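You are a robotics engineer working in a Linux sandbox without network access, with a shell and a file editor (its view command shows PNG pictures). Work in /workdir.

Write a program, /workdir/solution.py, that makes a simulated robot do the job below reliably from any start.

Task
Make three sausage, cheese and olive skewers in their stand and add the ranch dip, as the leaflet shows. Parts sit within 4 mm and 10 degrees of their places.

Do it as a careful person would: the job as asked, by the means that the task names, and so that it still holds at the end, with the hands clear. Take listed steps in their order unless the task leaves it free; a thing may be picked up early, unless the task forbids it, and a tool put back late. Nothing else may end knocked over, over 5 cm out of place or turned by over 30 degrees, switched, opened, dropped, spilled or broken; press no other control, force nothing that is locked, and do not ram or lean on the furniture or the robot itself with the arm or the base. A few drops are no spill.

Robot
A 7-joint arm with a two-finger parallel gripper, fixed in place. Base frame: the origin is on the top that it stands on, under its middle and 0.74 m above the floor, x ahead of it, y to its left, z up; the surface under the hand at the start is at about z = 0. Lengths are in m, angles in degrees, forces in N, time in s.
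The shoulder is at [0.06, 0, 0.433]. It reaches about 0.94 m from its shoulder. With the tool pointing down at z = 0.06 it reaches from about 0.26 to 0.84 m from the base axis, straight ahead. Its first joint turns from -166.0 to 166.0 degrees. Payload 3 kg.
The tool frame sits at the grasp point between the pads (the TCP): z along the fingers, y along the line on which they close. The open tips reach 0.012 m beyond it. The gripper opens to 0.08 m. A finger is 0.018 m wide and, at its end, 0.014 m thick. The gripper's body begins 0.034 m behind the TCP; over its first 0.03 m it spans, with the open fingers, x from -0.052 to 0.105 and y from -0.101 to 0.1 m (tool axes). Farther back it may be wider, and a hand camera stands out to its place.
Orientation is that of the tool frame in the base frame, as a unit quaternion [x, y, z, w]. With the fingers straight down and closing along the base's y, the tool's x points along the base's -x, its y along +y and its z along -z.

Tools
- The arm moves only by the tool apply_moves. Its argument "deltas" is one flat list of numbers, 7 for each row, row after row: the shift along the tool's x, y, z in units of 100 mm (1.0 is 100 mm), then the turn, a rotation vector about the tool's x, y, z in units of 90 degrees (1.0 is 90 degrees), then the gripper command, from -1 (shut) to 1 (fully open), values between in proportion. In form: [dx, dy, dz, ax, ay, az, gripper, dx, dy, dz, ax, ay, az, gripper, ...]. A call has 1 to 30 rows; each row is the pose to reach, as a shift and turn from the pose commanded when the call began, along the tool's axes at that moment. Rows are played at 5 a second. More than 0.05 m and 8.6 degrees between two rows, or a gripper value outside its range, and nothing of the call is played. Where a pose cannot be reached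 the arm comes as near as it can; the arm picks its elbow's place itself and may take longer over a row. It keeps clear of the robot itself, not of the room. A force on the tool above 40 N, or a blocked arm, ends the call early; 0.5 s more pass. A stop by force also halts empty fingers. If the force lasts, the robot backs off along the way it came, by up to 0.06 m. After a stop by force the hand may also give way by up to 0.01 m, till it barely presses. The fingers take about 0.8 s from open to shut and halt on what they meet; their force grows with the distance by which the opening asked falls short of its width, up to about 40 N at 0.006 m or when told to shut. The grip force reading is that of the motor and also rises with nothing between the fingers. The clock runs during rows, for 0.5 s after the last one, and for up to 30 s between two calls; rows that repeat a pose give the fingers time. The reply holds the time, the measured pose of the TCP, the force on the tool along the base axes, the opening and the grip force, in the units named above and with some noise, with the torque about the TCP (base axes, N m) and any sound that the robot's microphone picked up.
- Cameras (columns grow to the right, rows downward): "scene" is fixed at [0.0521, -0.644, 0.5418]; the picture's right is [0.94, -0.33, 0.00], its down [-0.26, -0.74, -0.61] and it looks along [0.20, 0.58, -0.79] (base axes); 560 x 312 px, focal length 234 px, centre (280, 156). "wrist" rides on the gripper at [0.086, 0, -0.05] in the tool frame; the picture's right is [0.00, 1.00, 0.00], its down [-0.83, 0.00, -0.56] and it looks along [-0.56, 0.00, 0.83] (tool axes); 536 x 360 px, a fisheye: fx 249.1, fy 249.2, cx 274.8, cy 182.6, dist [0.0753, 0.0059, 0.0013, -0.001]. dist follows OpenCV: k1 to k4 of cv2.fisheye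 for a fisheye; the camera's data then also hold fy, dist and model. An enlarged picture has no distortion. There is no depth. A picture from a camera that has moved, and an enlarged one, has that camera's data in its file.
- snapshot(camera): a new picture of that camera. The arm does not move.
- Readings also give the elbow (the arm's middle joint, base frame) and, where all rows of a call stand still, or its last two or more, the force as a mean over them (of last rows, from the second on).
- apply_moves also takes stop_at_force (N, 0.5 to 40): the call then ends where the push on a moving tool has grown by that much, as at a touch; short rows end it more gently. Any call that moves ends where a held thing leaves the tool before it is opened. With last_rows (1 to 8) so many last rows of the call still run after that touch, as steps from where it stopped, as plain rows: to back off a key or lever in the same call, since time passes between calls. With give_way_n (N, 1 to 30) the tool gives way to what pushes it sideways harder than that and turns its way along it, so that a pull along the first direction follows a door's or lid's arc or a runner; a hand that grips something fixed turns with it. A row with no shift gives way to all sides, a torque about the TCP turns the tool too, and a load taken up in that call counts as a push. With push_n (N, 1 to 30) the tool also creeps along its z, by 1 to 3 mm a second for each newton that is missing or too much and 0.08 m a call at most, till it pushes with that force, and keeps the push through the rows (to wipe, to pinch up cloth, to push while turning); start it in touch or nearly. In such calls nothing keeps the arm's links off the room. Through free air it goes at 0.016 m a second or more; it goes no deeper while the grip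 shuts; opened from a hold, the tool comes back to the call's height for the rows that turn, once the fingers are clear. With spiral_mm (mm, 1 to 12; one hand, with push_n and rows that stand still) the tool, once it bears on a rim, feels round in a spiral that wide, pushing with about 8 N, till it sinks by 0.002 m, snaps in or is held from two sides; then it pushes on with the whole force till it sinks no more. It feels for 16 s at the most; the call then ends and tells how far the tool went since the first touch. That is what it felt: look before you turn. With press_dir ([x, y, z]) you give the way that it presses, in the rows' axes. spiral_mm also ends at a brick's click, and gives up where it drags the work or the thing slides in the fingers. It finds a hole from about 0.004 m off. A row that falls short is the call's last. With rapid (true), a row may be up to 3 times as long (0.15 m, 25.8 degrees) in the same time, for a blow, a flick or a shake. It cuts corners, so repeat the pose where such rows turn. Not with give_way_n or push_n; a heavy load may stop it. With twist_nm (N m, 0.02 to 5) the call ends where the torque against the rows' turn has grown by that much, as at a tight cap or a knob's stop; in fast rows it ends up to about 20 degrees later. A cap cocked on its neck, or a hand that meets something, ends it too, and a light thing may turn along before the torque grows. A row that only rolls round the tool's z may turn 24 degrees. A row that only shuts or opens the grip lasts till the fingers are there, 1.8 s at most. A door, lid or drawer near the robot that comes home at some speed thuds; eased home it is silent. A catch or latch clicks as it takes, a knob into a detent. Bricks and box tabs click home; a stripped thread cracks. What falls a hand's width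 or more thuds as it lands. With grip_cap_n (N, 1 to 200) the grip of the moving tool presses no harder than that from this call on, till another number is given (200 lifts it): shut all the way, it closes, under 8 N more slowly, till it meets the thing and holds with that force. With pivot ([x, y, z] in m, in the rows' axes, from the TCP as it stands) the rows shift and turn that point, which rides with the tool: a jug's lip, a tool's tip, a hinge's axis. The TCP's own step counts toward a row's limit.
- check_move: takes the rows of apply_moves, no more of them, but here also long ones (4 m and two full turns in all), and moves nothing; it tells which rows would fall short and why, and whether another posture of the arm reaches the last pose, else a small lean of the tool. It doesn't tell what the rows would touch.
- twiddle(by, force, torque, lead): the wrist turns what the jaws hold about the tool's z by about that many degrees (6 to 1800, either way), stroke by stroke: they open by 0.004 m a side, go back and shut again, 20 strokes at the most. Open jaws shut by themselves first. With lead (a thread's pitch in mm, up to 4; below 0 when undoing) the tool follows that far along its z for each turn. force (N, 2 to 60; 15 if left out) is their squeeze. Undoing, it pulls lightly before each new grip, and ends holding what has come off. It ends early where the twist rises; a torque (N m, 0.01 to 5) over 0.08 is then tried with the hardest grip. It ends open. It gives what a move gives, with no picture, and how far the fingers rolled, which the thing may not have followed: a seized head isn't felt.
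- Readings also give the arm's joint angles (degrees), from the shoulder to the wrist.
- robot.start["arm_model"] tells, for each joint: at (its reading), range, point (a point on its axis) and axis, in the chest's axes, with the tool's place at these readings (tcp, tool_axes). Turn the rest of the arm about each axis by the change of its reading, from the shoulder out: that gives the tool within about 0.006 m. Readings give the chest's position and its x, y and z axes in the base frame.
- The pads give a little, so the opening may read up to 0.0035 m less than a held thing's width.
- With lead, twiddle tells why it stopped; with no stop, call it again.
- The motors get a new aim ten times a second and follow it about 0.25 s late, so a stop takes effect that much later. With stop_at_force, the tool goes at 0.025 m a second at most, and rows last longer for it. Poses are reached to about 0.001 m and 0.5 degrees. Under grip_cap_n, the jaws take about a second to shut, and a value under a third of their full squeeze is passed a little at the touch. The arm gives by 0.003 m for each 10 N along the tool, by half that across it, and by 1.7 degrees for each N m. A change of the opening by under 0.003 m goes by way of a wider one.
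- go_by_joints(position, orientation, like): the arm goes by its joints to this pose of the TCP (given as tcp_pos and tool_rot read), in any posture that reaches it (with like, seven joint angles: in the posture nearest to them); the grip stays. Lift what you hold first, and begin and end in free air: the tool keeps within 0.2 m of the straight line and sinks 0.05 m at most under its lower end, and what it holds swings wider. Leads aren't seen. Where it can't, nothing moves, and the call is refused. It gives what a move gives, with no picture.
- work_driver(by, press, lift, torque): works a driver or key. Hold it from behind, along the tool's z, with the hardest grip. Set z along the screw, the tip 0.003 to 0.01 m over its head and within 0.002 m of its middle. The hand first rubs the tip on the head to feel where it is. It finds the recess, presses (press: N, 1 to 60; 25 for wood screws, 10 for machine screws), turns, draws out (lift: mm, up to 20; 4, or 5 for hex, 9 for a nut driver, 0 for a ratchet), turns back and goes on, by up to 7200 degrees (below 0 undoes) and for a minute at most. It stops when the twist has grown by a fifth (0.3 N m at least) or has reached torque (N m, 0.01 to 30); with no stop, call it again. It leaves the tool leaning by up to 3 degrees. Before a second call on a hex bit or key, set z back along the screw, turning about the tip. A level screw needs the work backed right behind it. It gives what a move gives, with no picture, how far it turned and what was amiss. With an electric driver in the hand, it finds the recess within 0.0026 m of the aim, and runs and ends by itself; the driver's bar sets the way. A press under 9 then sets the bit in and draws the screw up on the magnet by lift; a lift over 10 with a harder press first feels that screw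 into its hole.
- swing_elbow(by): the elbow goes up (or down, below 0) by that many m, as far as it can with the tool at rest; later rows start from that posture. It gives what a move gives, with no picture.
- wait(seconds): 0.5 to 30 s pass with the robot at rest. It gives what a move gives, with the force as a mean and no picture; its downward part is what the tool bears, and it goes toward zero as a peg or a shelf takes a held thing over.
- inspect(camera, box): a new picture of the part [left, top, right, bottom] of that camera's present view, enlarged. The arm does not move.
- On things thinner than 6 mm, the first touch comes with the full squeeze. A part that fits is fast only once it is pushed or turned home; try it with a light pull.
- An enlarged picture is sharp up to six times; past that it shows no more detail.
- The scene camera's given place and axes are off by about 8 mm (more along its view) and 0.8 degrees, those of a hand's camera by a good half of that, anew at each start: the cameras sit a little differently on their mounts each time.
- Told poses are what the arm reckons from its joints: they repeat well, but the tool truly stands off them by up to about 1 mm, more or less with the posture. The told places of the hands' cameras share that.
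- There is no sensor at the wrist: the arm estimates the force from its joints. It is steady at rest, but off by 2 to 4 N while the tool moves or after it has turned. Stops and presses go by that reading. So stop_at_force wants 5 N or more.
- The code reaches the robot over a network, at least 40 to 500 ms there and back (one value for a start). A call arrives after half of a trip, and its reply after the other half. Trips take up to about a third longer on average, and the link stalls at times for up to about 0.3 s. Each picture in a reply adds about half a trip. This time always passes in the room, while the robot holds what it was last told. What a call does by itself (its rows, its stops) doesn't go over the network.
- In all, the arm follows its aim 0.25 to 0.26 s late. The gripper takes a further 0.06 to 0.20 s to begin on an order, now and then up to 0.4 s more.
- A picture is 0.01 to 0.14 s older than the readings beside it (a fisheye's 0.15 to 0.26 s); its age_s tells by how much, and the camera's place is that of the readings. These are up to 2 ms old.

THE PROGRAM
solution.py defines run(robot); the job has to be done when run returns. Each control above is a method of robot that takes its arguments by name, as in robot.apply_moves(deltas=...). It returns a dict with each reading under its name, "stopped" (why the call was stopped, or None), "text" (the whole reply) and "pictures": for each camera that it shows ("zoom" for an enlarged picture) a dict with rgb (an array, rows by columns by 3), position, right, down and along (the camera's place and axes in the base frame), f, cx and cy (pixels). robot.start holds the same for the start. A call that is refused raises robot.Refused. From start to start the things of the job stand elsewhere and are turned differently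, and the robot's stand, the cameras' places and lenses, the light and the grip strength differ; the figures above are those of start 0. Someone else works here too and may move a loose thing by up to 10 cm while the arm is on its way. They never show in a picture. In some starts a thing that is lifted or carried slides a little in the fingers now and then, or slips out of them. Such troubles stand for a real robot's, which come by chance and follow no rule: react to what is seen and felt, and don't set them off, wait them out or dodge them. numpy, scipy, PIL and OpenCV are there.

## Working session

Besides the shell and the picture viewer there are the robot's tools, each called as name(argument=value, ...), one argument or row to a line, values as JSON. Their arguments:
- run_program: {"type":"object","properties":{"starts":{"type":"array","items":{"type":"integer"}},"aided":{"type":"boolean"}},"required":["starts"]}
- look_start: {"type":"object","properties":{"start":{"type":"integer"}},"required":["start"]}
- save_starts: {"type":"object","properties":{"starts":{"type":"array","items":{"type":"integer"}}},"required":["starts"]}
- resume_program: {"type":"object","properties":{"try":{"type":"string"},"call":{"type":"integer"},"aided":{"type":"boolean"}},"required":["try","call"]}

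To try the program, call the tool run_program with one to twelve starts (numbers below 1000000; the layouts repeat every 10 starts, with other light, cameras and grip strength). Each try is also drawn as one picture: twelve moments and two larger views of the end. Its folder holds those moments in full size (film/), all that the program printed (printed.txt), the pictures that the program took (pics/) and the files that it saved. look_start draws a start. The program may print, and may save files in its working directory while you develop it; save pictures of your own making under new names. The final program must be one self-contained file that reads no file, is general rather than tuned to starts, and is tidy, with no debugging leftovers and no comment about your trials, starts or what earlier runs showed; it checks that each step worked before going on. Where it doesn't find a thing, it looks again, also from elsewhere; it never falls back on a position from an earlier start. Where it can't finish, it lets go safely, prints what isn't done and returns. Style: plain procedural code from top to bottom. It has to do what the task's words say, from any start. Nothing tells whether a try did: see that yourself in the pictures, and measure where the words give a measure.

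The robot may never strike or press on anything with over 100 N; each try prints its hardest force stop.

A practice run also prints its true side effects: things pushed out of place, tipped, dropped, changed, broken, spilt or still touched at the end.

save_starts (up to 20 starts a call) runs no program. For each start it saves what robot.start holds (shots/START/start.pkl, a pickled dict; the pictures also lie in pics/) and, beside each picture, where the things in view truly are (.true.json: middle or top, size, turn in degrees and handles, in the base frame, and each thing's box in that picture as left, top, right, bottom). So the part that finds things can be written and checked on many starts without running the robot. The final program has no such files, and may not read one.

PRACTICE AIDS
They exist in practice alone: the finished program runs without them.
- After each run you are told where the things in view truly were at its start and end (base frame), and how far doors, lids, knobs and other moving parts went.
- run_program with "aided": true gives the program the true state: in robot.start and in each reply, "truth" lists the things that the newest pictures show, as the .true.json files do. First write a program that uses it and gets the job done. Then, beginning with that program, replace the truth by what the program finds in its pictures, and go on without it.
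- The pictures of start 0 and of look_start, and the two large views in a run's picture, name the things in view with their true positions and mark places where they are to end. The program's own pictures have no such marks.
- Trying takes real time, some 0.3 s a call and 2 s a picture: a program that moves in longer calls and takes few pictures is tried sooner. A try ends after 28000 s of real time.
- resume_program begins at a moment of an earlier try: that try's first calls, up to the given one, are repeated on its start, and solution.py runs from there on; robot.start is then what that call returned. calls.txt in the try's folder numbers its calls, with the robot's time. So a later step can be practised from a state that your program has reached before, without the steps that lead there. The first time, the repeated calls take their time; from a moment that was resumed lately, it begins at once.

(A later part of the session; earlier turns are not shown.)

```bash
cd /workdir; ls runs; ls runs/011*; cut -c1-190 runs/011*/printed.txt | head -150
```

```text
002_start1
003_start0
004_start8
005_start8
006_start8
007_start8
008_start0
008_start1
008_start12
008_start13
008_start15
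008_start17
008_start18
008_start4
008_start6
008_start9
009_start2
010_start2
011_start2
calls.txt
film
film.png
fits.pkl
pics
printed.txt
solution.py
[34 82s] calibrated True [ 0.3  3.6 -8. ] [ 0.27 -0.39 -0.24]
[34 82s] things [('rest', 0.191, -0.313), ('pick', 0.186, -0.353), ('pick', 0.191, -0.313), ('pick', 0.197, -0.273), ('sausage', 0.292, -0.278), ('sausage', 0.14, -0.173), ('sausage', 0.25, 
[38 113s] fit#12 measure_block rest s=0.75 at [ 0.1921 -0.3134  0.0114] d=1.4 yaw 83 tilt 0.0 err [ 0.1 -0.4 -1.6] true yaw -97.0 tilt 0
[39 113s] fit#14 fit_pick tip s=0.60 at [ 0.1855 -0.3533  0.0558] d=0.1 yaw 83 tilt 2.1 err [ 0.5 -0.3 -2.2] true yaw -97.0 tilt 2
[39 113s] GRASPS pick [ 0.185 -0.353  0.056] 40 [[262.519, 0.0, 0.0], [247.519, 0.0, 0.0]]
[43 119s] fit#16 fit_pick tip s=0.62 at [ 0.1854 -0.3531  0.0562] d=0.0 yaw 83 tilt 2.2 err [ 0.4 -0.1 -1.8] true yaw -97.0 tilt 2
[43 119s] fit#17 take tip s=0.65 at [ 0.1854 -0.353   0.0562] d=0.0 yaw 83 tilt 2.2 err [ 0.4 -0.  -1.8] true yaw -97.0 tilt 2
[47 129s] fit#18 measure_held pick hand s=0.49 at [-0.0002 -0.0006  0.0339] d=0.9 yaw -98 tilt 0.1 err [ 0.1 -1.3 -1.4] true yaw -98.0 tilt 0
[47 129s] fit#19 measure_held pick hand s=0.50 at [-0.0017 -0.0006  0.0349] d=2.5 yaw -98 tilt 1.0 err [-0.1 -2.8 -2.5] true yaw -98.0 tilt 0
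[51 136s] fit#20 measure_block stand s=0.67 at [ 0.3862 -0.3179  0.014 ] d=1.2 yaw -90 tilt 0.0 err [-0.8 -0.9 -1. ] true yaw -90.0 tilt 0
[51 136s] OVER [-0.085  0.001] [-35.38, 0.401, 0.142, 35.036, -0.0, -0.115] [-48.5, 16.6, 9.6, 153.8, -15.9, 10.1, -23.3]
[52 136s] fit#21 measure_opening socket s=0.79 at [ 0.387  -0.2326  0.029 ] d=0.3 yaw -90 tilt 0.0 
[53 136s] fit#22 measure_held pick hand s=0.55 at [-0.0006 -0.0006  0.0342] d=0.5 yaw -0 tilt 0.1 err [ 1.6 -0.5 -1.9] true yaw 0.0 tilt 0
[53 136s] fit#23 measure_held pick hand s=0.57 at [-0.0034 -0.0007  0.0361] d=4.0 yaw -0 tilt 2.0 err [ 4.4 -0.6 -3.8] true yaw 0.0 tilt 0
[54 140s] settle miss [-0.2 -0.2  0.3]
[56 145s]   stop: stopped in row 11: the force on the tool changed by as much as was asked; the commanded pose now lies on the r [0.3862, -0.2318, 0.0932] F [0.2, 0.6, -0.3] gap 0.003
[57 147s] LET GO pick [ 0.3869 -0.2325  0.059 ] tcp z 0.0932
[59 149s] fit#25 fit_pick tip s=0.52 at [ 0.3883 -0.2323  0.0574] d=0.4 yaw -90 tilt 1.5 err [ 1.3 -0.3 -3.6] true yaw 0.0 tilt 0
[62 153s] fit#26 measure_block rest s=0.67 at [ 0.1907 -0.3129  0.0114] d=1.5 yaw 81 tilt 0.0 err [-0.3  0.1 -1.6] true yaw -99.0 tilt 0
[63 153s] fit#28 fit_pick tip s=0.60 at [ 0.1891 -0.3127  0.0556] d=0.1 yaw 81 tilt 1.9 err [ 0.1  0.3 -2.4] true yaw -99.0 tilt 2
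[63 153s] GRASPS pick [ 0.189 -0.313  0.056] 40 [[261.232, 0.0, 0.0], [246.232, 0.0, 0.0]]
[67 160s] fit#30 fit_pick tip s=0.58 at [ 0.1891 -0.3127  0.056 ] d=0.0 yaw 81 tilt 2.0 err [ 0.1  0.3 -2. ] true yaw -99.0 tilt 2
[67 160s] fit#31 take tip s=0.61 at [ 0.1891 -0.3128  0.056 ] d=0.1 yaw 81 tilt 2.0 err [ 0.1  0.2 -2. ] true yaw -99.0 tilt 2
[71 172s] fit#32 measure_held pick hand s=0.60 at [-0.0001 -0.0006  0.0322] d=0.8 yaw -99 tilt 0.4 err [ 0.8 -0.4 -1.4] true yaw -99.0 tilt 0
[71 172s] fit#33 measure_held pick hand s=0.60 at [ 0.0008 -0.0005  0.0316] d=1.2 yaw -99 tilt 0.9 err [ 1.   0.5 -0.8] true yaw -99.0 tilt 0
[75 176s] fit#34 measure_block stand s=0.68 at [ 0.3863 -0.3173  0.014 ] d=0.3 yaw -90 tilt 0.0 err [-0.7 -0.3 -1. ] true yaw -90.0 tilt 0
[75 176s] OVER [-0.03  0.  ] [-41.266, 0.435, 0.14, -4.124, 0.811, 0.158] [-46.0, 19.5, 3.8, 147.4, -4.3, 14.0, 7.1]
[76 176s] fit#35 measure_opening socket s=0.80 at [ 0.3869 -0.2876  0.029 ] d=0.5 yaw -90 tilt 0.0 
[77 176s] fit#36 measure_held pick hand s=0.54 at [-0.0004 -0.0005  0.0324] d=0.4 yaw -45 tilt 0.4 err [ 0.6 -0.6 -1.7] true yaw -45.0 tilt 0
[77 176s] fit#37 measure_held pick hand s=0.56 at [-0.0029 -0.0004  0.0362] d=4.9 yaw -45 tilt 0.5 err [ 2.3 -2.2 -5.5] true yaw -45.0 tilt 0
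[81 183s] settle miss [ 0.5 -0.1  0.6]
[84 191s] LET GO pick [ 0.3874 -0.2882  0.0592] tcp z 0.0916
[86 193s] fit#39 fit_pick tip s=0.61 at [ 0.3876 -0.2888  0.0594] d=0.0 yaw -90 tilt 2.0 err [-0.4  0.2 -1.6] true yaw -45.0 tilt 2
[89 197s] fit#40 measure_block rest s=0.79 at [ 0.1885 -0.3127  0.0114] d=2.2 yaw 81 tilt 0.0 err [ 0.5  0.3 -1.6] true yaw -99.0 tilt 0
[90 197s] fit#42 fit_pick tip s=0.62 at [ 0.1933 -0.2736  0.0546] d=0.3 yaw 81 tilt 2.1 err [ 0.3 -0.6 -3.4] true yaw -99.0 tilt 2
[90 197s] GRASPS pick [ 0.193 -0.274  0.055] 40 [[320.987, 0.0, 0.0], [335.987, 0.0, 0.0]]
[94 202s] fit#44 fit_pick tip s=0.56 at [ 0.1929 -0.2727  0.0568] d=0.1 yaw 81 tilt 2.3 err [-0.1  0.3 -1.2] true yaw -99.0 tilt 2
[94 202s] fit#45 take tip s=0.53 at [ 0.1928 -0.2726  0.0568] d=0.1 yaw 81 tilt 2.3 err [-0.2  0.4 -1.2] true yaw -99.0 tilt 2
[98 212s] fit#46 measure_held pick hand s=0.53 at [-0.0016 -0.0005  0.0328] d=0.6 yaw -39 tilt 2.5 err [ 0.6 -0.6 -0.9] true yaw -100.0 tilt 2
[98 212s] fit#47 measure_held pick hand s=0.53 at [-0.0021 -0.0005  0.0331] d=1.0 yaw -39 tilt 2.2 err [ 1.  -0.9 -1.2] true yaw -100.0 tilt 2
[102 217s] fit#48 measure_block stand s=0.65 at [ 0.3864 -0.3174  0.0141] d=0.4 yaw -90 tilt 0.0 err [-0.6 -0.4 -0.9] true yaw -90.0 tilt 0
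[102 217s] OVER [ 0.025  -0.0001] [-46.325, 0.474, 0.14, 1.045, 2.274, -0.204] [-45.3, 23.0, -0.9, 139.4, 0.4, 19.9, -1.2]
[103 217s] fit#49 measure_opening socket s=0.79 at [ 0.3866 -0.3426  0.0291] d=0.4 yaw -90 tilt 0.0 
[104 217s] fit#50 measure_held pick hand s=0.52 at [-0.0019 -0.0005  0.033 ] d=0.4 yaw -45 tilt 0.2 err [ 0.7 -0.6 -0.8] true yaw -107.0 tilt 0
[104 217s] fit#51 measure_held pick hand s=0.56 at [-0.0051 -0.0004  0.036 ] d=4.8 yaw -45 tilt 1.4 err [ 2.9 -2.8 -3.9] true yaw -107.0 tilt 0
[104 217s] fit#52 measure_held pick hand s=0.56 at [-0.0052 -0.0004  0.036 ] d=0.1 yaw -45 tilt 1.5 err [ 3.  -2.8 -3.9] true yaw -107.0 tilt 0
[105 221s] settle miss [ 0.1 -0.4  0.1]
[106 223s]   stop: stopped in row 9: the force on the tool changed by as much as was asked; the commanded pose now lies on the ro [0.3838, -0.3395, 0.1146] F [-1.3, -0.6, 0.6] gap 0.003
[108 243s]   stop: stopped in row 8: the force on the tool changed by as much as was asked; the commanded pose now lies on the ro [0.3826, -0.3409, 0.1006] F [0.2, -0.1, -0.1] gap 0.003
Trying again: the pick did not go into the socket.
[113 248s] fit#53 measure_block stand s=0.67 at [ 0.3864 -0.3174  0.0143] d=0.5 yaw -90 tilt 0.0 err [-0.6 -0.4 -0.7] true yaw -90.0 tilt 0
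[113 248s] OVER [ 0.025  -0.0002] [-46.728, 0.469, 0.144, 46.155, 1.26, -0.006] [-53.7, 22.0, 5.6, 141.2, -9.8, 17.9, -38.5]
[114 248s] fit#54 measure_opening socket s=0.78 at [ 0.3866 -0.3424  0.0293] d=0.4 yaw -90 tilt 0.0 
[115 248s] fit#55 measure_held pick hand s=0.56 at [-0.008  -0.0005  0.0345] d=3.1 yaw -1 tilt 3.4 err [  6.9  -0.1 -16.2] true yaw -69.0 tilt 1
[115 248s] fit#56 measure_held pick hand s=0.57 at [-0.0062 -0.0006  0.0336] d=2.7 yaw -1 tilt 4.6 err [  5.2  -0.1 -15.2] true yaw -69.0 tilt 1
[118 254s] settle miss [ 0.3 -0.4 -0.9]
[120 259s]   stop: stopped in row 8: the force on the tool changed by as much as was asked; the commanded pose now lies on the ro [0.3817, -0.3412, 0.1005] F [1.1, -0.5, 2.0] gap 0.003
Trying again: the pick did not go into the socket.
[125 263s] fit#57 measure_block stand s=0.68 at [ 0.3866 -0.3178  0.0141] d=0.5 yaw -90 tilt 0.0 err [-0.4 -0.8 -0.9] true yaw -90.0 tilt 0
[125 263s] OVER [0.025  0.0002] [-46.71, 0.469, 0.143, 46.476, 4.701, 0.105] [-50.1, 22.4, 2.8, 139.4, -11.9, 22.0, -36.0]
[126 263s] fit#58 measure_opening socket s=0.79 at [ 0.3868 -0.3427  0.0291] d=0.4 yaw -90 tilt 0.0 
[127 263s] fit#59 measure_held pick hand s=0.53 at [-0.0077 -0.0005  0.0341] d=0.6 yaw -0 tilt 0.2 err [  6.   -0.3 -17.1] true yaw -68.0 tilt 4
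[127 263s] fit#60 measure_held pick hand s=0.55 at [-0.0044 -0.0005  0.0309] d=5.0 yaw -0 tilt 1.2 err [  3.   -0.2 -13.8] true yaw -68.0 tilt 4
[128 267s] settle miss [ 0.  -0.1 -0.2]
[130 272s]   stop: stopped in row 8: the force on the tool changed by as much as was asked; the commanded pose now lies on the ro [0.3823, -0.3429, 0.1005] F [-0.6, 0.8, 0.4] gap 0.003
Trying again: the pick did not go into the socket.
[135 276s] fit#61 measure_block stand s=0.68 at [ 0.3865 -0.3175  0.0142] d=0.5 yaw -90 tilt 0.0 err [-0.5 -0.5 -0.8] true yaw -90.0 tilt 0
[135 276s] OVER [ 0.025  -0.0001] [-46.666, 0.469, 0.143, 46.566, 4.815, -0.348] [-49.2, 22.4, 2.1, 139.6, -12.4, 21.6, -35.4]
[136 276s] fit#62 measure_opening socket s=0.78 at [ 0.3867 -0.3426  0.0292] d=0.4 yaw -90 tilt 0.0 
[137 276s] fit#63 measure_held pick hand s=0.55 at [-0.0072 -0.0005  0.0338] d=0.5 yaw -0 tilt 0.4 err [  5.5  -0.2 -15.9] true yaw -68.0 tilt 4
[137 276s] fit#64 measure_held pick hand s=0.55 at [-0.0041 -0.0005  0.029 ] d=6.2 yaw -0 tilt 0.2 err [  2.7  -0.1 -10.9] true yaw -68.0 tilt 4
[141 282s] settle miss [-0.3 -0.5 -0.2]
[143 287s]   stop: stopped in row 7: the force on the tool changed by as much as was asked; the commanded pose now lies on the ro [0.3825, -0.3427, 0.1005] F [-0.5, 0.8, 0.4] gap 0.003
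Trying again: the pick did not go into the socket.
[148 291s] fit#65 measure_block stand s=0.67 at [ 0.3866 -0.3174  0.0142] d=0.3 yaw -90 tilt 0.0 err [-0.4 -0.4 -0.8] true yaw -90.0 tilt 0
[148 291s] OVER [ 0.025 -0.   ] [-46.605, 0.47, 0.142, 46.371, 4.701, 0.105] [-49.6, 22.5, 2.5, 139.3, -11.6, 21.9, -36.2]
[149 291s] fit#66 measure_opening socket s=0.79 at [ 0.3869 -0.3424  0.0292] d=0.4 yaw -90 tilt 0.0 
[150 291s] fit#67 measure_held pick hand s=0.54 at [-0.007  -0.0006  0.0339] d=0.3 yaw -0 tilt 0.4 err [  5.3  -0.6 -16.5] true yaw -69.0 tilt 4
[150 291s] fit#68 measure_held pick hand s=0.56 at [-0.0044 -0.0007  0.0314] d=3.7 yaw -0 tilt 1.5 err [  2.9  -0.7 -13.8] true yaw -69.0 tilt 4
[151 295s] settle miss [-0.3  0.  -0.5]
[153 300s]   stop: stopped in row 7: the force on the tool changed by as much as was asked; the commanded pose now lies on the ro [0.3829, -0.342, 0.1005] F [0.9, 2.0, 1.2] gap 0.003
Trying again: the pick did not go into the socket.
[158 304s] fit#69 measure_block stand s=0.68 at [ 0.3863 -0.318   0.0139] d=1.0 yaw -90 tilt 0.0 err [-0.7 -1.  -1.1] true yaw -90.0 tilt 0
[158 304s] OVER [0.025  0.0002] [-46.577, 0.47, 0.142, 46.333, 5.159, 0.333] [-49.0, 22.7, 2.1, 138.9, -11.4, 22.7, -36.1]
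[159 304s] fit#70 measure_opening socket s=0.80 at [ 0.3865 -0.3428  0.0289] d=0.5 yaw -90 tilt 0.0 
[160 304s] fit#71 measure_held pick hand s=0.54 at [-0.0065 -0.0006  0.033 ] d=1.0 yaw -0 tilt 0.7 err [  4.6  -0.2 -15.9] true yaw -69.0 tilt 5
[160 304s] fit#72 measure_held pick hand s=0.54 at [-0.0047 -0.0006  0.0306] d=4.0 yaw -0 tilt 0.5 err [  3.   -0.2 -13.3] true yaw -69.0 tilt 5
[161 307s] settle miss [-0.3  0.2 -0.2]
[163 312s]   stop: stopped in row 7: the force on the tool changed by as much as was asked; the commanded pose now lies on the ro [0.3826, -0.3426, 0.1005] F [-0.6, -0.3, 0.4] gap 0.003
Trying again: the pick did not go into the socket.
[168 316s] fit#73 measure_block stand s=0.66 at [ 0.3866 -0.3176  0.0142] d=0.3 yaw -90 tilt 0.0 err [-0.4 -0.6 -0.8] true yaw -90.0 tilt 0
[168 316s] OVER [ 0.025  -0.0003] [-46.63, 0.47, 0.141, 46.282, 4.357, 0.101] [-49.4, 22.7, 2.2, 139.5, -10.9, 21.3, -36.8]
[169 316s] fit#74 measure_opening socket s=0.78 at [ 0.3868 -0.3426  0.0292] d=0.4 yaw -90 tilt 0.0 
[170 316s] fit#75 measure_held pick hand s=0.53 at [-0.0063 -0.0006  0.0323] d=0.8 yaw -0 tilt 0.1 err [  4.8  -0.9 -14.9] true yaw -69.0 tilt 4
[170 316s] fit#76 measure_held pick hand s=0.54 at [-0.004  -0.0005  0.0307] d=3.4 yaw -0 tilt 1.2 err [  2.7  -0.9 -13.2] true yaw -69.0 tilt 4
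[174 323s] settle miss [ 0.6  0.9 -0.3]
[176 328s]   stop: stopped in row 7: the force on the tool changed by as much as was asked; the commanded pose now lies on the ro [0.383, -0.3418, 0.1007] F [-1.8, -0.1, 0.2] gap 0.003
Trying again: the pick did not go into the socket.
[181 332s] fit#77 measure_block stand s=0.67 at [ 0.3865 -0.3177  0.0142] d=0.4 yaw -90 tilt 0.0 err [-0.5 -0.7 -0.8] true yaw -90.0 tilt 0
[181 332s] OVER [0.025 0.   ] [-46.621, 0.47, 0.14, 46.273, 4.357, 0.101] [-49.1, 22.8, 2.0, 139.4, -10.7, 21.2, -36.8]
[182 332s] fit#78 measure_opening socket s=0.78 at [ 0.3868 -0.3427  0.0292] d=0.4 yaw -90 tilt 0.0 
[183 332s] fit#79 measure_held pick hand s=0.56 at [-0.006  -0.0006  0.0317] d=0.6 yaw -0 tilt 0.2 err [  4.9  -0.8 -14.2] true yaw -69.0 tilt 4
[183 332s] fit#80 measure_held pick hand s=0.61 at [-0.0038 -0.0006  0.0246] d=8.1 yaw -0 tilt 2.9 err [ 3.2 -0.8 -6.9] true yaw -69.0 tilt 4
[183 332s] fit#81 measure_held pick hand s=0.61 at [-0.0038 -0.0006  0.0245] d=0.0 yaw -0 tilt 2.9 err [ 3.2 -0.8 -6.9] true yaw -69.0 tilt 4
[184 336s] settle miss [-0.1  0.   0.3]
[186 340s]   stop: stopped in row 3: the force on the tool changed by as much as was asked; the commanded pose now lies on the ro [0.3838, -0.3423, 0.1007] F [0.3, 0.0, -0.3] gap 0.003
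Trying again: the pick did not go into the socket.
[191 345s] fit#82 measure_block stand s=0.63 at [ 0.3866 -0.3175  0.014 ] d=0.4 yaw -90 tilt 0.0 err [-0.4 -0.5 -1. ] true yaw -90.0 tilt 0
[191 345s] OVER [0.025  0.0002] [-46.163, 0.47, 0.132, -13.938, 1.492, 0.063] [-39.5, 24.1, -5.3, 140.1, 8.6, 17.5, 7.4]
[192 345s] fit#83 measure_opening socket s=0.79 at [ 0.3868 -0.3428  0.029 ] d=0.4 yaw -90 tilt 0.0 
[193 345s] fit#84 measure_held pick hand s=0.51 at [-0.0037 -0.0005  0.0242] d=0.3 yaw -60 tilt 0.6 err [ 1.6 -3.5 -6.3] true yaw -129.0 tilt 1
[193 345s] fit#85 measure_held pick hand s=0.51 at [-0.0033 -0.0005  0.024 ] d=0.7 yaw -60 tilt 0.3 err [ 1.4 -3.2 -6.1] true yaw -129.0 tilt 1
[194 349s] settle miss [0.  0.2 0.3]
[195 352s]   stop: stopped in row 10: the force on the tool changed by as much as was asked; the commanded pose now lies on the r [0.3861, -0.3396, 0.1007] F [0.6, 0.1, 0.7] gap 0.003
[196 368s]   stop: stopped in row 10: it sank and bears again, or is held from two sides; the commanded pose is now the measured  [0.3858, -0.3444, 0.0786] F [-0.5, 1.2, -0.2] gap 0.003
[198 371s] LET GO pick [ 0.3869 -0.3476  0.0572] tcp z 0.0814
[200 373s] fit#87 fit_pick tip s=0.51 at [ 0.3866 -0.3443  0.0592] d=0.1 yaw -90 tilt 1.4 err [ 0.6 -1.3 -1.8] true yaw -134.0 tilt 2
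[204 376s] fit#95 measure_piece sausage s=0.79 at [ 0.2936 -0.2792  0.0065] d=0.0 yaw 0 tilt 0.0 err [ 0.6 -0.2 -1.5] true yaw -5.0 tilt 0
[204 376s] GRASPS sausage [ 0.294 -0.279  0.007] 40 [[315.0, -10.0, 0.0], [330.0, -10.0, 0.0]]
[208 389s] fit#96 take sausage s=0.73 at [ 0.2936 -0.2793  0.0065] d=0.1 yaw 0 tilt 0.0 err [ 0.6 -0.3 -1.5] true yaw -5.0 tilt 0
[208 389s] fit#97 take sausage s=0.71 at [ 0.2935 -0.2793  0.0065] d=0.1 yaw 0 tilt 0.0 err [ 0.5 -0.3 -1.5] true yaw -5.0 tilt 0
[212 399s] fit#98 measure_held sausage hand s=0.75 at [ 0.0014 -0.0006  0.0093] d=1.3 yaw -45 tilt 0.1 err [ 0.4 -0.5 -0.5] true yaw -6.0 tilt 0
[212 399s] fit#99 measure_held sausage hand s=0.75 at [ 0.0015 -0.0006  0.0093] d=1.4 yaw -45 tilt 0.1 err [ 0.4 -0.5 -0.5] true yaw -6.0 tilt 0
[216 407s] fit#100 measure_block stand s=0.63 at [ 0.385  -0.3173  0.014 ] d=2.0 yaw -91 tilt 0.0 err [ 0.  -0.3 -1. ] true yaw -91.0 tilt 0
[216 407s] OVER [-0.085  0.032] [-35.378, 0.401, 0.164, -9.829, -10.075, -0.029] [-21.6, 13.0, -8.5, 159.8, 17.5, -2.5, -2.0]
[222 411s] fit#102 fit_pick tip s=0.56 at [ 0.386  -0.2316  0.0603] d=0.1 yaw -91 tilt 0.2 err [ 0.   0.4 -0.7] true yaw -1.0 tilt 0
[224 416s] fit#103 measure_held sausage hand s=0.74 at [ 0.0014 -0.0005  0.0093] d=0.1 yaw -46 tilt 0.2 err [-0.5 -0.4 -0.8] true yaw -6.0 tilt 0
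[224 416s] fit#104 measure_held sausage hand s=0.74 at [ 0.0014 -0.0005  0.0093] d=0.1 yaw -46 tilt 0.2 err [-0.5 -0.4 -0.8] true yaw -6.0 tilt 0
[225 419s] settle miss [-0.4  0.2  0.1]
[228 428s] LET GO sausage [ 0.3865 -0.2327  0.0689] tcp z 0.0783
[230 430s] fit#105 is_seated sausage s=0.72 at [ 0.3872 -0.2325  0.0367] d=1.0 yaw -91 tilt 0.0 err [ 0.2 -0.5 -1.3] true yaw -6.0 tilt 0
[234 434s] fit#113 measure_piece sausage s=0.75 at [ 0.2514 -0.1115  0.0138] d=0.1 yaw 0 tilt 0.0 err [ 0.4 -0.5 -1.2] true yaw -129.0 tilt 0
[234 434s] GRASPS sausage [ 0.251 -0.111  0.014] 40 [[120.0, -10.0, 0.0], [300.0, 10.0, 0.0]]
[239 453s] fit#114 take sausage s=0.67 at [ 0.2513 -0.1115  0.014 ] d=0.2 yaw 0 tilt 0.0 err [ 0.3 -0.5 -1. ] true yaw -129.0 tilt 0
[239 453s] fit#115 take sausage s=0.70 at [ 0.2512 -0.1116  0.014 ] d=0.1 yaw 0 tilt 0.0 err [ 0.2 -0.6 -1. ] true yaw -129.0 tilt 0
[243 463s] fit#116 measure_held sausage hand s=0.74 at [ 0.0003 -0.0005  0.0096] d=0.8 yaw 120 tilt 0.1 err [ 0.6 -1.2 -0.6] true yaw -129.0 tilt 0
[243 463s] fit#117 measure_held sausage hand s=0.74 at [ 0.0003 -0.0005  0.0096] d=0.8 yaw 120 tilt 0.2 err [ 0.6 -1.2 -0.6] true yaw -129.0 tilt 0
[248 476s] fit#118 measure_block stand s=0.60 at [ 0.3852 -0.3175  0.014 ] d=0.3 yaw -91 tilt 0.0 err [ 0.2 -0.5 -1. ] true yaw -91.0 tilt 0
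[248 476s] OVER [-0.03    0.0335] [-41.361, 0.432, 0.165, -4.286, -10.005, -0.398] [-26.7, 15.6, -9.1, 154.1, 22.5, 0.8, -12.1]
[254 480s] fit#120 fit_pick tip s=0.55 at [ 0.3859 -0.2884  0.0599] d=0.0 yaw -91 tilt 1.7 err [-0.1 -0.4 -1.1] true yaw -46.0 tilt 2
[256 486s] fit#121 measure_held sausage hand s=0.75 at [ 0.0004 -0.0005  0.0097] d=0.1 yaw -46 tilt 0.2 err [ 0.   0.4 -0.5] true yaw 66.0 tilt 0
[256 486s] fit#122 measure_held sausage hand s=0.74 at [ 0.0004 -0.0005  0.0097] d=0.1 yaw -46 tilt 0.2 err [ 0.1  0.4 -0.5] true yaw 66.0 tilt 0
[257 490s] settle miss [-0.2  0.   0.1]
[260 498s] LET GO sausage [ 0.3856 -0.2875  0.0705] tcp z 0.08
[262 500s] fit#123 is_seated sausage s=0.72 at [ 0.3863 -0.2874  0.0368] d=0.7 yaw -91 tilt 0.2 err [ 0.3 -0.4 -1.2] true yaw 66.0 tilt 0
[266 505s] fit#131 measure_piece sausage s=0.79 at [ 0.1402 -0.1717  0.0073] d=0.0 yaw 0 tilt 0.0 err [ 0.2 -0.7 -0.7] true yaw 16.0 tilt 0
[266 505s] GRASPS sausage [ 0.14  -0.172  0.007] 24 [[345.0, 30.0, 0.0], [345.0, 40.0, 0.0]]
[270 515s] fit#132 take sausage s=0.74 at [ 0.1403 -0.1717  0.0073] d=0.1 yaw 0 tilt 0.0 err [ 0.3 -0.7 -0.7] true yaw 16.0 tilt 0
[270 515s] fit#133 take sausage s=0.74 at [ 0.1403 -0.1717  0.0073] d=0.0 yaw 0 tilt 0.0 err [ 0.3 -0.7 -0.7] true yaw 16.0 tilt 0
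[274 525s] fit#134 measure_held sausage hand s=0.73 at [-0.002  -0.0006  0.0116] d=1.5 yaw -15 tilt 0.2 err [ 0.2 -0.5 -0.6] true yaw 15.0 tilt 0
```

```bash
cd /workdir; cat dev/ov.py dev/t4.py dev/sv.py dev/mont.py; ls runs/011*/pics | head -20; ls runs/011*/pics | wc -l
```

```text
"""overlay: python3 dev/ov.py RUN cols width fit# ...  (-> pics/m.png)"""
import sys,pickle,glob,cv2,numpy as np
sys.path.insert(0,'/workdir/dev')
from mont import mont
exec(''.join(open(f).read()+'\n' for f in sorted(glob.glob('/workdir/src/*.py'))))
world.random=np.random.default_rng(0)
def loadrun(run):
    d=glob.glob(f'/workdir/runs/{run}')[0]; return d,pickle.load(open(d+'/fits.pkl','rb'))
import json,functools
@functools.cache
def index(d): return [(f[:-4]+'png',json.load(open(f))) for f in sorted(glob.glob(d+'/pics/*.json')) if not f.endswith('true.json') and 'scene' not in f and '/000_' not in f]
def picfile(d,v):
    c=[(k,f) for k,(f,j) in enumerate(index(d)) if np.allclose(j['position'],v['position'],atol=1e-5) and abs(j['f']-v['f'])<1e-3 and abs(j['cx']-v['cx'])+abs(j['cy']-v['cy'])<1e-3]
    return min(c,key=lambda t:abs(t[0]-v.get('pic',0)))[1]
def getviews(d,F):
    arm.mount,arm.slack=F['mount'],F['slack']; V=[]
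    for v in F['views']:
        f=picfile(d,v); V.append(dict(v,rgb=cv2.imread(f)[...,::-1].copy()))
    return V
def draw(v,shape,pose,in_hand=False,label='',im=None,col=(0,255,0)):
    if im is None: im=v['rgb'][...,::-1].copy()
    cam=arm.mount if in_hand else camera_pose(v)
    pts,_,_=outline(shape,pose,v,cam)
    for p in project(v,carry(pose,pts),cam): cv2.circle(im,tuple((p*16).astype(int)),14,col,-1,cv2.LINE_AA,4)
    cv2.putText(im,label,(3,18),0,0.6,(0,255,255),2); return im
if __name__=='__main__':
    d,P=loadrun(sys.argv[1]); out=[]
    for k in sys.argv[4:]:
        F=P['fits'][int(k)]
        for v in getviews(d,F): out.append(draw(v,SHAPES[F['kind']],F['out'][0],F['in_hand'],f"#{k} c{v['call']} {F['out'][1]:.2f}"))
    mont(out,'/workdir/pics/m.png',int(sys.argv[2]),int(sys.argv[3]))
import sys,time,cProfile,pstats; sys.path.insert(0,'dev')
from ov import *
from sv import load
d,P=loadrun('011_start2')
world.maps={k:v.astype(np.float32) for k,v in P['maps'].items()}; world.things=[]; arm.load=None; arm.mount=P['mount']
world.stand=new_thing('stand',upright((0.387,-0.317,0.015),-90)); world.rest=new_thing('rest',upright((0.192,-0.313,0.0125),-97))
for x in SOCKETS:
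    t=new_thing('pick',seat('pick',x),world.stand); t.place=x
for k,ps in dict(sausage=[(0.14,-0.171,0.008),(0.251,-0.111,0.015),(0.293,-0.279,0.008)],cheese=[(0.295,-0.351,0.01),(0.256,-0.434,0.01)],olive=[(0.128,-0.312,0.012),(0.434,-0.48,0.019)],pot=[(0.273,-0.601,0.02)]).items():
    for p in ps: new_thing(k,upright(p))
def a():
    for k in FOOD+('pot',):
        for t in loose(k): t0=time.time(); g=grasps(t); print(k,t.pose[0],np.round(g[:2],3).tolist(),round(time.time()-t0,1))
def b():
    V=load()[12]; arm.slack=0.005; views=[]
    for c,tr,r in V:
        tool=(np.array(r['tcp_pos']),Rotation.from_quat(r['tool_rot']).as_matrix()); told=(c['position'],np.c_[c['right'],c['down'],c['along']])
        if not views: arm.mount=chain(undo(tool),told)
        views.append(dict(c,tool=chain(told,undo(arm.mount)),gap=0.08))
    spot_all(views)
def c():
    for k in (12,14,95,98,102):
        F=P['fits'][k]; fit(SHAPES[F['kind']],F['pose'],getviews(d,F),F['shift'],F['tilt'],F['pivot'],F['in_hand'],F['rounds'])
for f in sys.argv[1]:
    pr=cProfile.Profile(); pr.runcall(globals()[f]); pstats.Stats(pr).sort_stats('tottime').print_stats(7)
import pickle,glob,numpy as np,cv2,sys
sys.path.insert(0,'/workdir/dev')
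from lib0 import proj
from mont import mont
def load():
    return {int(f.split('start')[1].split('/')[0]):pickle.load(open(f,'rb')) for f in sorted(glob.glob('/workdir/runs/008_*/survey.pkl'))}
if __name__=='__main__':
    D=load()
    mont([v[0]['rgb'][...,::-1].copy() for s in (9,6) for v in D[s][1:7:2]],'pics/m.png',3,536)
    res=0.0025; xs=np.arange(-0.35,0.9,res); ys=np.arange(-0.9,0.9,res)
    out=[]
    for s in (9,1):
        X,Y=np.meshgrid(xs,ys,indexing='ij'); P=np.c_[X.ravel(),Y.ravel(),0*X.ravel()]
        best=np.full(len(P),9.); im=np.zeros((len(P),3),np.uint8)
        for c,_,_ in D[s]:
            uv=proj(c,P); ok=(uv[:,0]>20)&(uv[:,0]<515)&(uv[:,1]>0)&(uv[:,1]<335)&~((uv[:,1]>240)&(abs(uv[:,0]-275)>85))
            d=np.linalg.norm(P-c['position'],axis=1); ok&=d<best; best[ok]=d[ok]
            im[ok]=c['rgb'][uv[ok,1].round().astype(int),uv[ok,0].round().astype(int)]
        out.append(im.reshape(X.shape+(3,))[::-1,::-1,::-1])
    cv2.imwrite('pics/m2.png',np.hstack(out))
import sys,cv2,numpy as np
def mont(files,out,cols=3,w=536):
    ims=[]
    for f in files:
        i=cv2.imread(f) if isinstance(f,str) else f
        i=cv2.resize(i,(w,int(i.shape[0]*w/i.shape[1])),interpolation=cv2.INTER_AREA if w<i.shape[1] else cv2.INTER_CUBIC)
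        if isinstance(f,str): cv2.putText(i,f.split('/')[-1][:-4],(3,14),0,0.45,(0,255,255),1)
        ims.append(i)
    R=[]
    for k in range(0,len(ims),cols):
        r=ims[k:k+cols]; h=max(i.shape[0] for i in r)
        r=[np.pad(i,((0,h-i.shape[0]),(0,0),(0,0))) for i in r]+[np.zeros((h,w,3),np.uint8)]*(cols-len(r))
        R.append(np.hstack(r))
    cv2.imwrite(out,np.vstack(R))
if __name__=='__main__':
    mont(sys.argv[3:],'/workdir/pics/m.png',int(sys.argv[1]),int(sys.argv[2]))
000_scene.json
000_scene.png
000_wrist.json
000_wrist.png
002_wrist.json
002_wrist.png
005_wrist.json
005_wrist.png
007_wrist.json
007_wrist.png
009_wrist.json
009_wrist.png
012_wrist.json
012_wrist.png
014_wrist.json
014_wrist.png
016_wrist.json
016_wrist.png
019_wrist.json
019_wrist.png
344
```

View /workdir/start0/pics/000_scene.png

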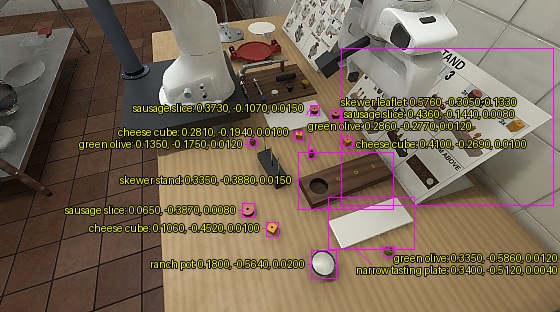

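```bash
cd /workdir; python3 dev/ov.py 011_start2 3 420 18 22 50 55 59 84; cut -c1-170 runs/011*/printed.txt | sed -n '150,230p'
```

```text
[274 525s] fit#134 measure_held sausage hand s=0.73 at [-0.002  -0.0006  0.0116] d=1.5 yaw -15 tilt 0.2 err [ 0.2 -0.5 -0.6] true yaw 15.0 tilt 0
[274 525s] fit#135 measure_held sausage hand s=0.73 at [-0.002  -0.0006  0.0116] d=1.5 yaw -15 tilt 0.2 err [ 0.2 -0.5 -0.5] true yaw 15.0 tilt 0
[278 537s] fit#136 measure_block stand s=0.44 at [ 0.3855 -0.317   0.0141] d=0.6 yaw -91 tilt 0.0 err [ 0.5  0.  -0.9] true yaw -91.0 tilt 0
[278 537s] OVER [0.025  0.0279] [-46.981, 0.472, 0.166, -88.666, 30.074, 0.245] [-23.0, 24.7, -30.3, 133.8, 62.7, 49.0, 31.4]
[284 542s] fit#138 fit_pick tip s=0.57 at [ 0.386  -0.3438  0.0596] d=0.0 yaw -91 tilt 2.1 err [-0.  -0.8 -1.4] true yaw -134.0 tilt 2
[286 546s] fit#139 measure_held sausage hand s=0.67 at [-0.002  -0.0006  0.0116] d=0.0 yaw -136 tilt 0.1 err [ 0.8 -0.8 -1.3] true yaw -105.0 tilt 0
[286 546s] fit#140 measure_held sausage hand s=0.67 at [-0.002  -0.0006  0.0116] d=0.0 yaw -136 tilt 0.1 err [ 0.8 -0.8 -1.3] true yaw -105.0 tilt 0
[287 551s] settle miss [0.1 0.1 0.1]
[290 560s] LET GO sausage [ 0.3846 -0.3421  0.0648] tcp z 0.0759
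[292 562s] fit#141 is_seated sausage s=0.72 at [ 0.3856 -0.3432  0.037 ] d=1.3 yaw -91 tilt 0.2 err [ 0.6 -0.2 -1. ] true yaw -105.0 tilt 0
[299 568s] fit#151 measure_piece cheese s=0.67 at [ 0.2948 -0.3513  0.0089] d=0.0 yaw 116 tilt 0.0 err [-0.2 -0.3 -1.1] true yaw -64.0 tilt 0
[299 568s] fit#152 measure_piece cheese s=0.59 at [ 0.2948 -0.3513  0.0089] d=0.0 yaw 116 tilt 90.0 err [-0.2 -0.3 -1.1] true yaw -64.0 tilt 0
[299 568s] fit#153 measure_piece cheese s=0.69 at [ 0.2948 -0.3513  0.0089] d=0.0 yaw -154 tilt 90.0 err [-0.2 -0.3 -1.1] true yaw -64.0 tilt 0
[299 568s] GRASPS cheese [ 0.295 -0.351  0.009] 15 [[25.787, -26.0, 0.0], [25.787, -22.0, 0.0]]
[303 575s] fit#154 take cheese s=0.56 at [ 0.2949 -0.3514  0.009 ] d=0.2 yaw -154 tilt 90.0 err [-0.1 -0.4 -1. ] true yaw -64.0 tilt 0
[303 575s] fit#155 take cheese s=0.50 at [ 0.2949 -0.3514  0.009 ] d=0.1 yaw -154 tilt 90.0 err [-0.1 -0.4 -1. ] true yaw -64.0 tilt 0
[307 584s] fit#156 measure_held cheese hand s=0.46 at [-0.0006 -0.0004  0.0081] d=0.8 yaw -107 tilt 89.8 err [-0.7 -0.3 -1.3] true yaw -64.0 tilt 0
[307 584s] fit#157 measure_held cheese hand s=0.37 at [-0.0017 -0.0004  0.0101] d=1.7 yaw -151 tilt 84.1 err [ 1.   0.6 -2.6] true yaw -64.0 tilt 0
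[313 604s]   stop: stopped in row 8: the force on the tool changed by as much as was asked; the commanded pose now lies on the ro [0.1816, -0.3381, 0.0407] F [-0.7, -0.3,
[314 605s] LET GO cheese [ 0.1855 -0.3327  0.0362] tcp z 0.0407
[319 612s] fit#167 measure_piece cheese s=0.57 at [ 0.1863 -0.3333  0.0343] d=0.1 yaw 140 tilt 0.0 err [ 0.3 -0.3 -0.7] true yaw 140.0 tilt 90
[319 612s] fit#168 measure_piece cheese s=0.59 at [ 0.1863 -0.3333  0.0343] d=0.1 yaw 140 tilt 90.0 err [ 0.3 -0.3 -0.7] true yaw 140.0 tilt 90
[319 612s] fit#169 measure_piece cheese s=0.61 at [ 0.1863 -0.3334  0.0342] d=0.0 yaw -130 tilt 90.0 err [ 0.3 -0.4 -0.8] true yaw 140.0 tilt 90
[319 612s] GRASPS cheese [ 0.186 -0.333  0.034] 40 [[-129.728, -26.0, 0.004], [50.272, -26.0, 0.004]]
[323 618s] fit#170 take cheese s=0.45 at [ 0.1867 -0.3338  0.0343] d=0.6 yaw -130 tilt 90.0 err [ 0.7 -0.8 -0.7] true yaw 140.0 tilt 90
[323 618s] fit#171 take cheese s=0.55 at [ 0.1867 -0.3338  0.0343] d=0.0 yaw -130 tilt 90.0 err [ 0.7 -0.8 -0.7] true yaw 140.0 tilt 90
[327 627s] fit#172 measure_held cheese hand s=0.63 at [ 0.0002 -0.0004  0.0117] d=0.6 yaw 12 tilt 90.6 err [ 1.5 -0.1 -0.8] true yaw 140.0 tilt 90
[327 627s] fit#173 measure_held cheese hand s=0.59 at [-0.0028  0.0001  0.0163] d=5.1 yaw 44 tilt 99.4 err [-1.1 -4.  -3.6] true yaw 140.0 tilt 90
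[332 642s]   stop: stopped in row 8: the force on the tool changed by as much as was asked; the commanded pose now lies on the ro [0.1846, -0.3429, 0.0418] F [0.3, -1.6, 
[333 643s] LET GO cheese [ 0.1859 -0.3327  0.0361] tcp z 0.0418
[338 649s] fit#183 measure_piece cheese s=0.65 at [ 0.1865 -0.3333  0.0343] d=0.0 yaw 171 tilt 0.0 err [ 0.5 -0.3 -0.7] true yaw 170.0 tilt 180
[338 649s] fit#184 measure_piece cheese s=0.53 at [ 0.1866 -0.3333  0.0343] d=0.0 yaw 171 tilt 90.0 err [ 0.6 -0.3 -0.7] true yaw 170.0 tilt 180
[338 649s] fit#185 measure_piece cheese s=0.55 at [ 0.1866 -0.3333  0.0343] d=0.0 yaw -99 tilt 90.0 err [ 0.6 -0.3 -0.7] true yaw 170.0 tilt 180
[338 649s] GRASPS cheese [ 0.187 -0.333  0.034] 40 [[350.602, 10.0, 0.0], [350.602, -10.0, 0.0]]
[342 659s] fit#186 take cheese s=0.59 at [ 0.1865 -0.3331  0.0347] d=0.5 yaw 170 tilt 0.0 err [ 0.5 -0.1 -0.3] true yaw 170.0 tilt 180
[342 659s] fit#187 take cheese s=0.56 at [ 0.1865 -0.3331  0.0347] d=0.0 yaw 170 tilt 0.0 err [ 0.5 -0.1 -0.3] true yaw 170.0 tilt 180
[346 668s] fit#188 measure_held cheese hand s=0.54 at [-0.0012 -0.0005  0.0089] d=1.3 yaw 170 tilt 0.7 err [ 0.2 -0.2 -1.1] true yaw 171.0 tilt 180
[346 668s] fit#189 measure_held cheese hand s=0.54 at [-0.0012 -0.0005  0.0089] d=1.3 yaw 170 tilt 0.7 err [ 0.3 -0.2 -1.1] true yaw 171.0 tilt 180
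[350 674s] fit#190 measure_block stand s=0.47 at [ 0.385  -0.3174  0.0138] d=0.7 yaw -91 tilt 0.0 err [ 0.  -0.4 -1.2] true yaw -91.0 tilt 0
[350 674s] OVER [-0.085   0.0186] [-35.32, 0.401, 0.166, 34.936, 10.442, 0.425] [-19.1, 12.9, -14.2, 149.5, -4.8, 27.1, -28.4]
[356 678s] fit#192 fit_pick tip s=0.58 at [ 0.3865 -0.2323  0.0603] d=0.0 yaw -91 tilt 0.2 err [-0.5 -0.3 -0.7] true yaw -1.0 tilt 0
[358 688s] fit#193 measure_held cheese hand s=0.54 at [-0.001  -0.0005  0.0087] d=0.2 yaw 179 tilt 0.3 err [ 0.7 -0.3 -1.1] true yaw 180.0 tilt 179
[358 688s] fit#194 measure_held cheese hand s=0.54 at [-0.001  -0.0005  0.0087] d=0.2 yaw 179 tilt 0.4 err [ 0.7 -0.3 -1.1] true yaw 180.0 tilt 179
[359 698s] settle miss [0.1 0.1 0.4]
[362 706s] LET GO cheese [ 0.3858 -0.2327  0.0731] tcp z 0.082
[364 708s] fit#195 is_seated cheese s=0.63 at [ 0.3862 -0.2322  0.0549] d=0.3 yaw -90 tilt 0.4 err [ 0.2 -0.2 -1.1] true yaw 180.0 tilt 180
[368 712s] fit#205 measure_piece cheese s=0.61 at [ 0.2675 -0.1633  0.0158] d=0.1 yaw -176 tilt 0.0 err [ 0.5 -0.3 -1.2] true yaw -176.0 tilt 0
[368 712s] fit#206 measure_piece cheese s=0.51 at [ 0.2675 -0.1633  0.0158] d=0.1 yaw -176 tilt 90.0 err [ 0.5 -0.3 -1.2] true yaw -176.0 tilt 0
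[368 712s] fit#207 measure_piece cheese s=0.49 at [ 0.2675 -0.1633  0.0158] d=0.2 yaw -86 tilt 90.0 err [ 0.5 -0.3 -1.2] true yaw -176.0 tilt 0
[368 712s] GRASPS cheese [ 0.267 -0.163  0.016] 40 [[4.032, 0.0, 0.0], [4.032, -10.0, 0.0]]
[372 723s] fit#208 take cheese s=0.60 at [ 0.2675 -0.1634  0.0157] d=0.0 yaw -176 tilt 0.0 err [ 0.5 -0.4 -1.3] true yaw -176.0 tilt 0
[372 723s] fit#209 take cheese s=0.60 at [ 0.2675 -0.1634  0.0157] d=0.0 yaw -176 tilt 0.0 err [ 0.5 -0.4 -1.3] true yaw -176.0 tilt 0
[376 733s] fit#210 measure_held cheese hand s=0.53 at [ 0.0003 -0.0007  0.0067] d=0.8 yaw -177 tilt 0.9 err [ 1.3 -0.  -1.2] true yaw -176.0 tilt 0
[376 733s] fit#211 measure_held cheese hand s=0.53 at [ 0.0003 -0.0007  0.0067] d=0.8 yaw -177 tilt 0.9 err [ 1.3 -0.  -1.2] true yaw -176.0 tilt 0
[380 741s] fit#212 measure_block stand s=0.49 at [ 0.3849 -0.3174  0.0138] d=0.1 yaw -91 tilt 0.0 err [-0.1 -0.4 -1.2] true yaw -91.0 tilt 0
[380 741s] OVER [-0.03    0.0203] [-41.397, 0.434, 0.163, 41.512, 0.458, -0.114] [-43.9, 15.0, 2.0, 148.9, -3.4, 16.4, -38.7]
[386 746s] fit#214 fit_pick tip s=0.55 at [ 0.3856 -0.2872  0.0602] d=0.0 yaw -91 tilt 0.2 err [-0.4 -0.2 -0.8] true yaw -46.0 tilt 0
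[388 750s] fit#215 measure_held cheese hand s=0.52 at [ 0.0002 -0.0007  0.0068] d=0.1 yaw 178 tilt 0.7 err [ 0.8 -0.9 -1.3] true yaw 180.0 tilt 0
[388 750s] fit#216 measure_held cheese hand s=0.52 at [ 0.0002 -0.0007  0.0068] d=0.1 yaw 178 tilt 0.8 err [ 0.8 -0.9 -1.3] true yaw 180.0 tilt 0
[390 754s] settle miss [ 0.3  0.  -0. ]
[393 763s] LET GO cheese [ 0.385  -0.2878  0.075 ] tcp z 0.0818
[395 765s] fit#217 is_seated cheese s=0.63 at [ 0.384  -0.2872  0.0551] d=1.3 yaw -90 tilt 0.7 err [ 0.  -0.2 -0.9] true yaw -180.0 tilt 0
[399 770s] fit#227 measure_piece cheese s=0.69 at [ 0.2561 -0.4347  0.0083] d=0.0 yaw 161 tilt 0.0 err [ 0.1 -0.7 -1.7] true yaw 72.0 tilt 0
[399 770s] fit#228 measure_piece cheese s=0.59 at [ 0.2561 -0.4347  0.0084] d=0.1 yaw 161 tilt 90.0 err [ 0.1 -0.7 -1.6] true yaw 72.0 tilt 0
[399 770s] fit#229 measure_piece cheese s=0.61 at [ 0.2561 -0.4347  0.0084] d=0.0 yaw -109 tilt 90.0 err [ 0.1 -0.7 -1.6] true yaw 72.0 tilt 0
[399 770s] GRASPS cheese [ 0.256 -0.435  0.008] 40 [[250.986, 10.0, 0.0], [250.986, 0.0, 0.0]]
[403 780s] fit#230 take cheese s=0.60 at [ 0.2559 -0.4344  0.0093] d=1.0 yaw 161 tilt 0.0 err [-0.1 -0.4 -0.7] true yaw 72.0 tilt 0
[403 780s] fit#231 take cheese s=0.59 at [ 0.2559 -0.4343  0.0093] d=0.1 yaw 161 tilt 0.0 err [-0.1 -0.3 -0.7] true yaw 72.0 tilt 0
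[407 789s] fit#232 measure_held cheese hand s=0.56 at [-0.0006 -0.0006  0.009 ] d=0.8 yaw 161 tilt 1.0 err [ 0.1 -0.4 -1.3] true yaw 71.0 tilt 0
[407 789s] fit#233 measure_held cheese hand s=0.56 at [-0.0006 -0.0006  0.0091] d=0.8 yaw 161 tilt 1.0 err [ 0.1 -0.4 -1.3] true yaw 71.0 tilt 0
[411 794s] fit#234 measure_block stand s=0.34 at [ 0.3855 -0.3174  0.0137] d=0.6 yaw -91 tilt 0.0 err [ 0.5 -0.4 -1.3] true yaw -91.0 tilt 0
[421 808s] fit#235 measure_block stand s=0.49 at [ 0.3854 -0.3172  0.0146] d=1.2 yaw -91 tilt 0.0 err [ 0.4 -0.2 -0.4] true yaw -91.0 tilt 0
Trying again: the stand is not where it was.
[425 817s] fit#236 measure_block stand s=0.35 at [ 0.3855 -0.3171  0.0137] d=0.9 yaw -91 tilt 0.0 err [ 0.5 -0.1 -1.3] true yaw -91.0 tilt 0
[435 830s] fit#237 measure_block stand s=0.49 at [ 0.3854 -0.3172  0.0144] d=1.3 yaw -91 tilt 0.0 err [ 0.4 -0.2 -0.6] true yaw -91.0 tilt 0
Trying again: the stand is not where it was.
[439 838s] fit#238 measure_block stand s=0.34 at [ 0.3854 -0.317   0.0141] d=0.4 yaw -91 tilt 0.0 err [ 0.4  0.  -0.9] true yaw -91.0 tilt 0
[449 852s] fit#239 measure_block stand s=0.48 at [ 0.3855 -0.3172  0.0144] d=1.2 yaw -91 tilt 0.0 err [ 0.5 -0.2 -0.6] true yaw -91.0 tilt 0
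Trying again: the stand is not where it was.
[453 860s] fit#240 measure_block stand s=0.35 at [ 0.3854 -0.3174  0.014 ] d=0.4 yaw -91 tilt 0.0 err [ 0.4 -0.4 -1. ] true yaw -91.0 tilt 0
[463 874s] fit#241 measure_block stand s=0.48 at [ 0.3853 -0.3172  0.0145] d=1.0 yaw -91 tilt 0.0 err [ 0.3 -0.2 -0.5] true yaw -91.0 tilt 0
```

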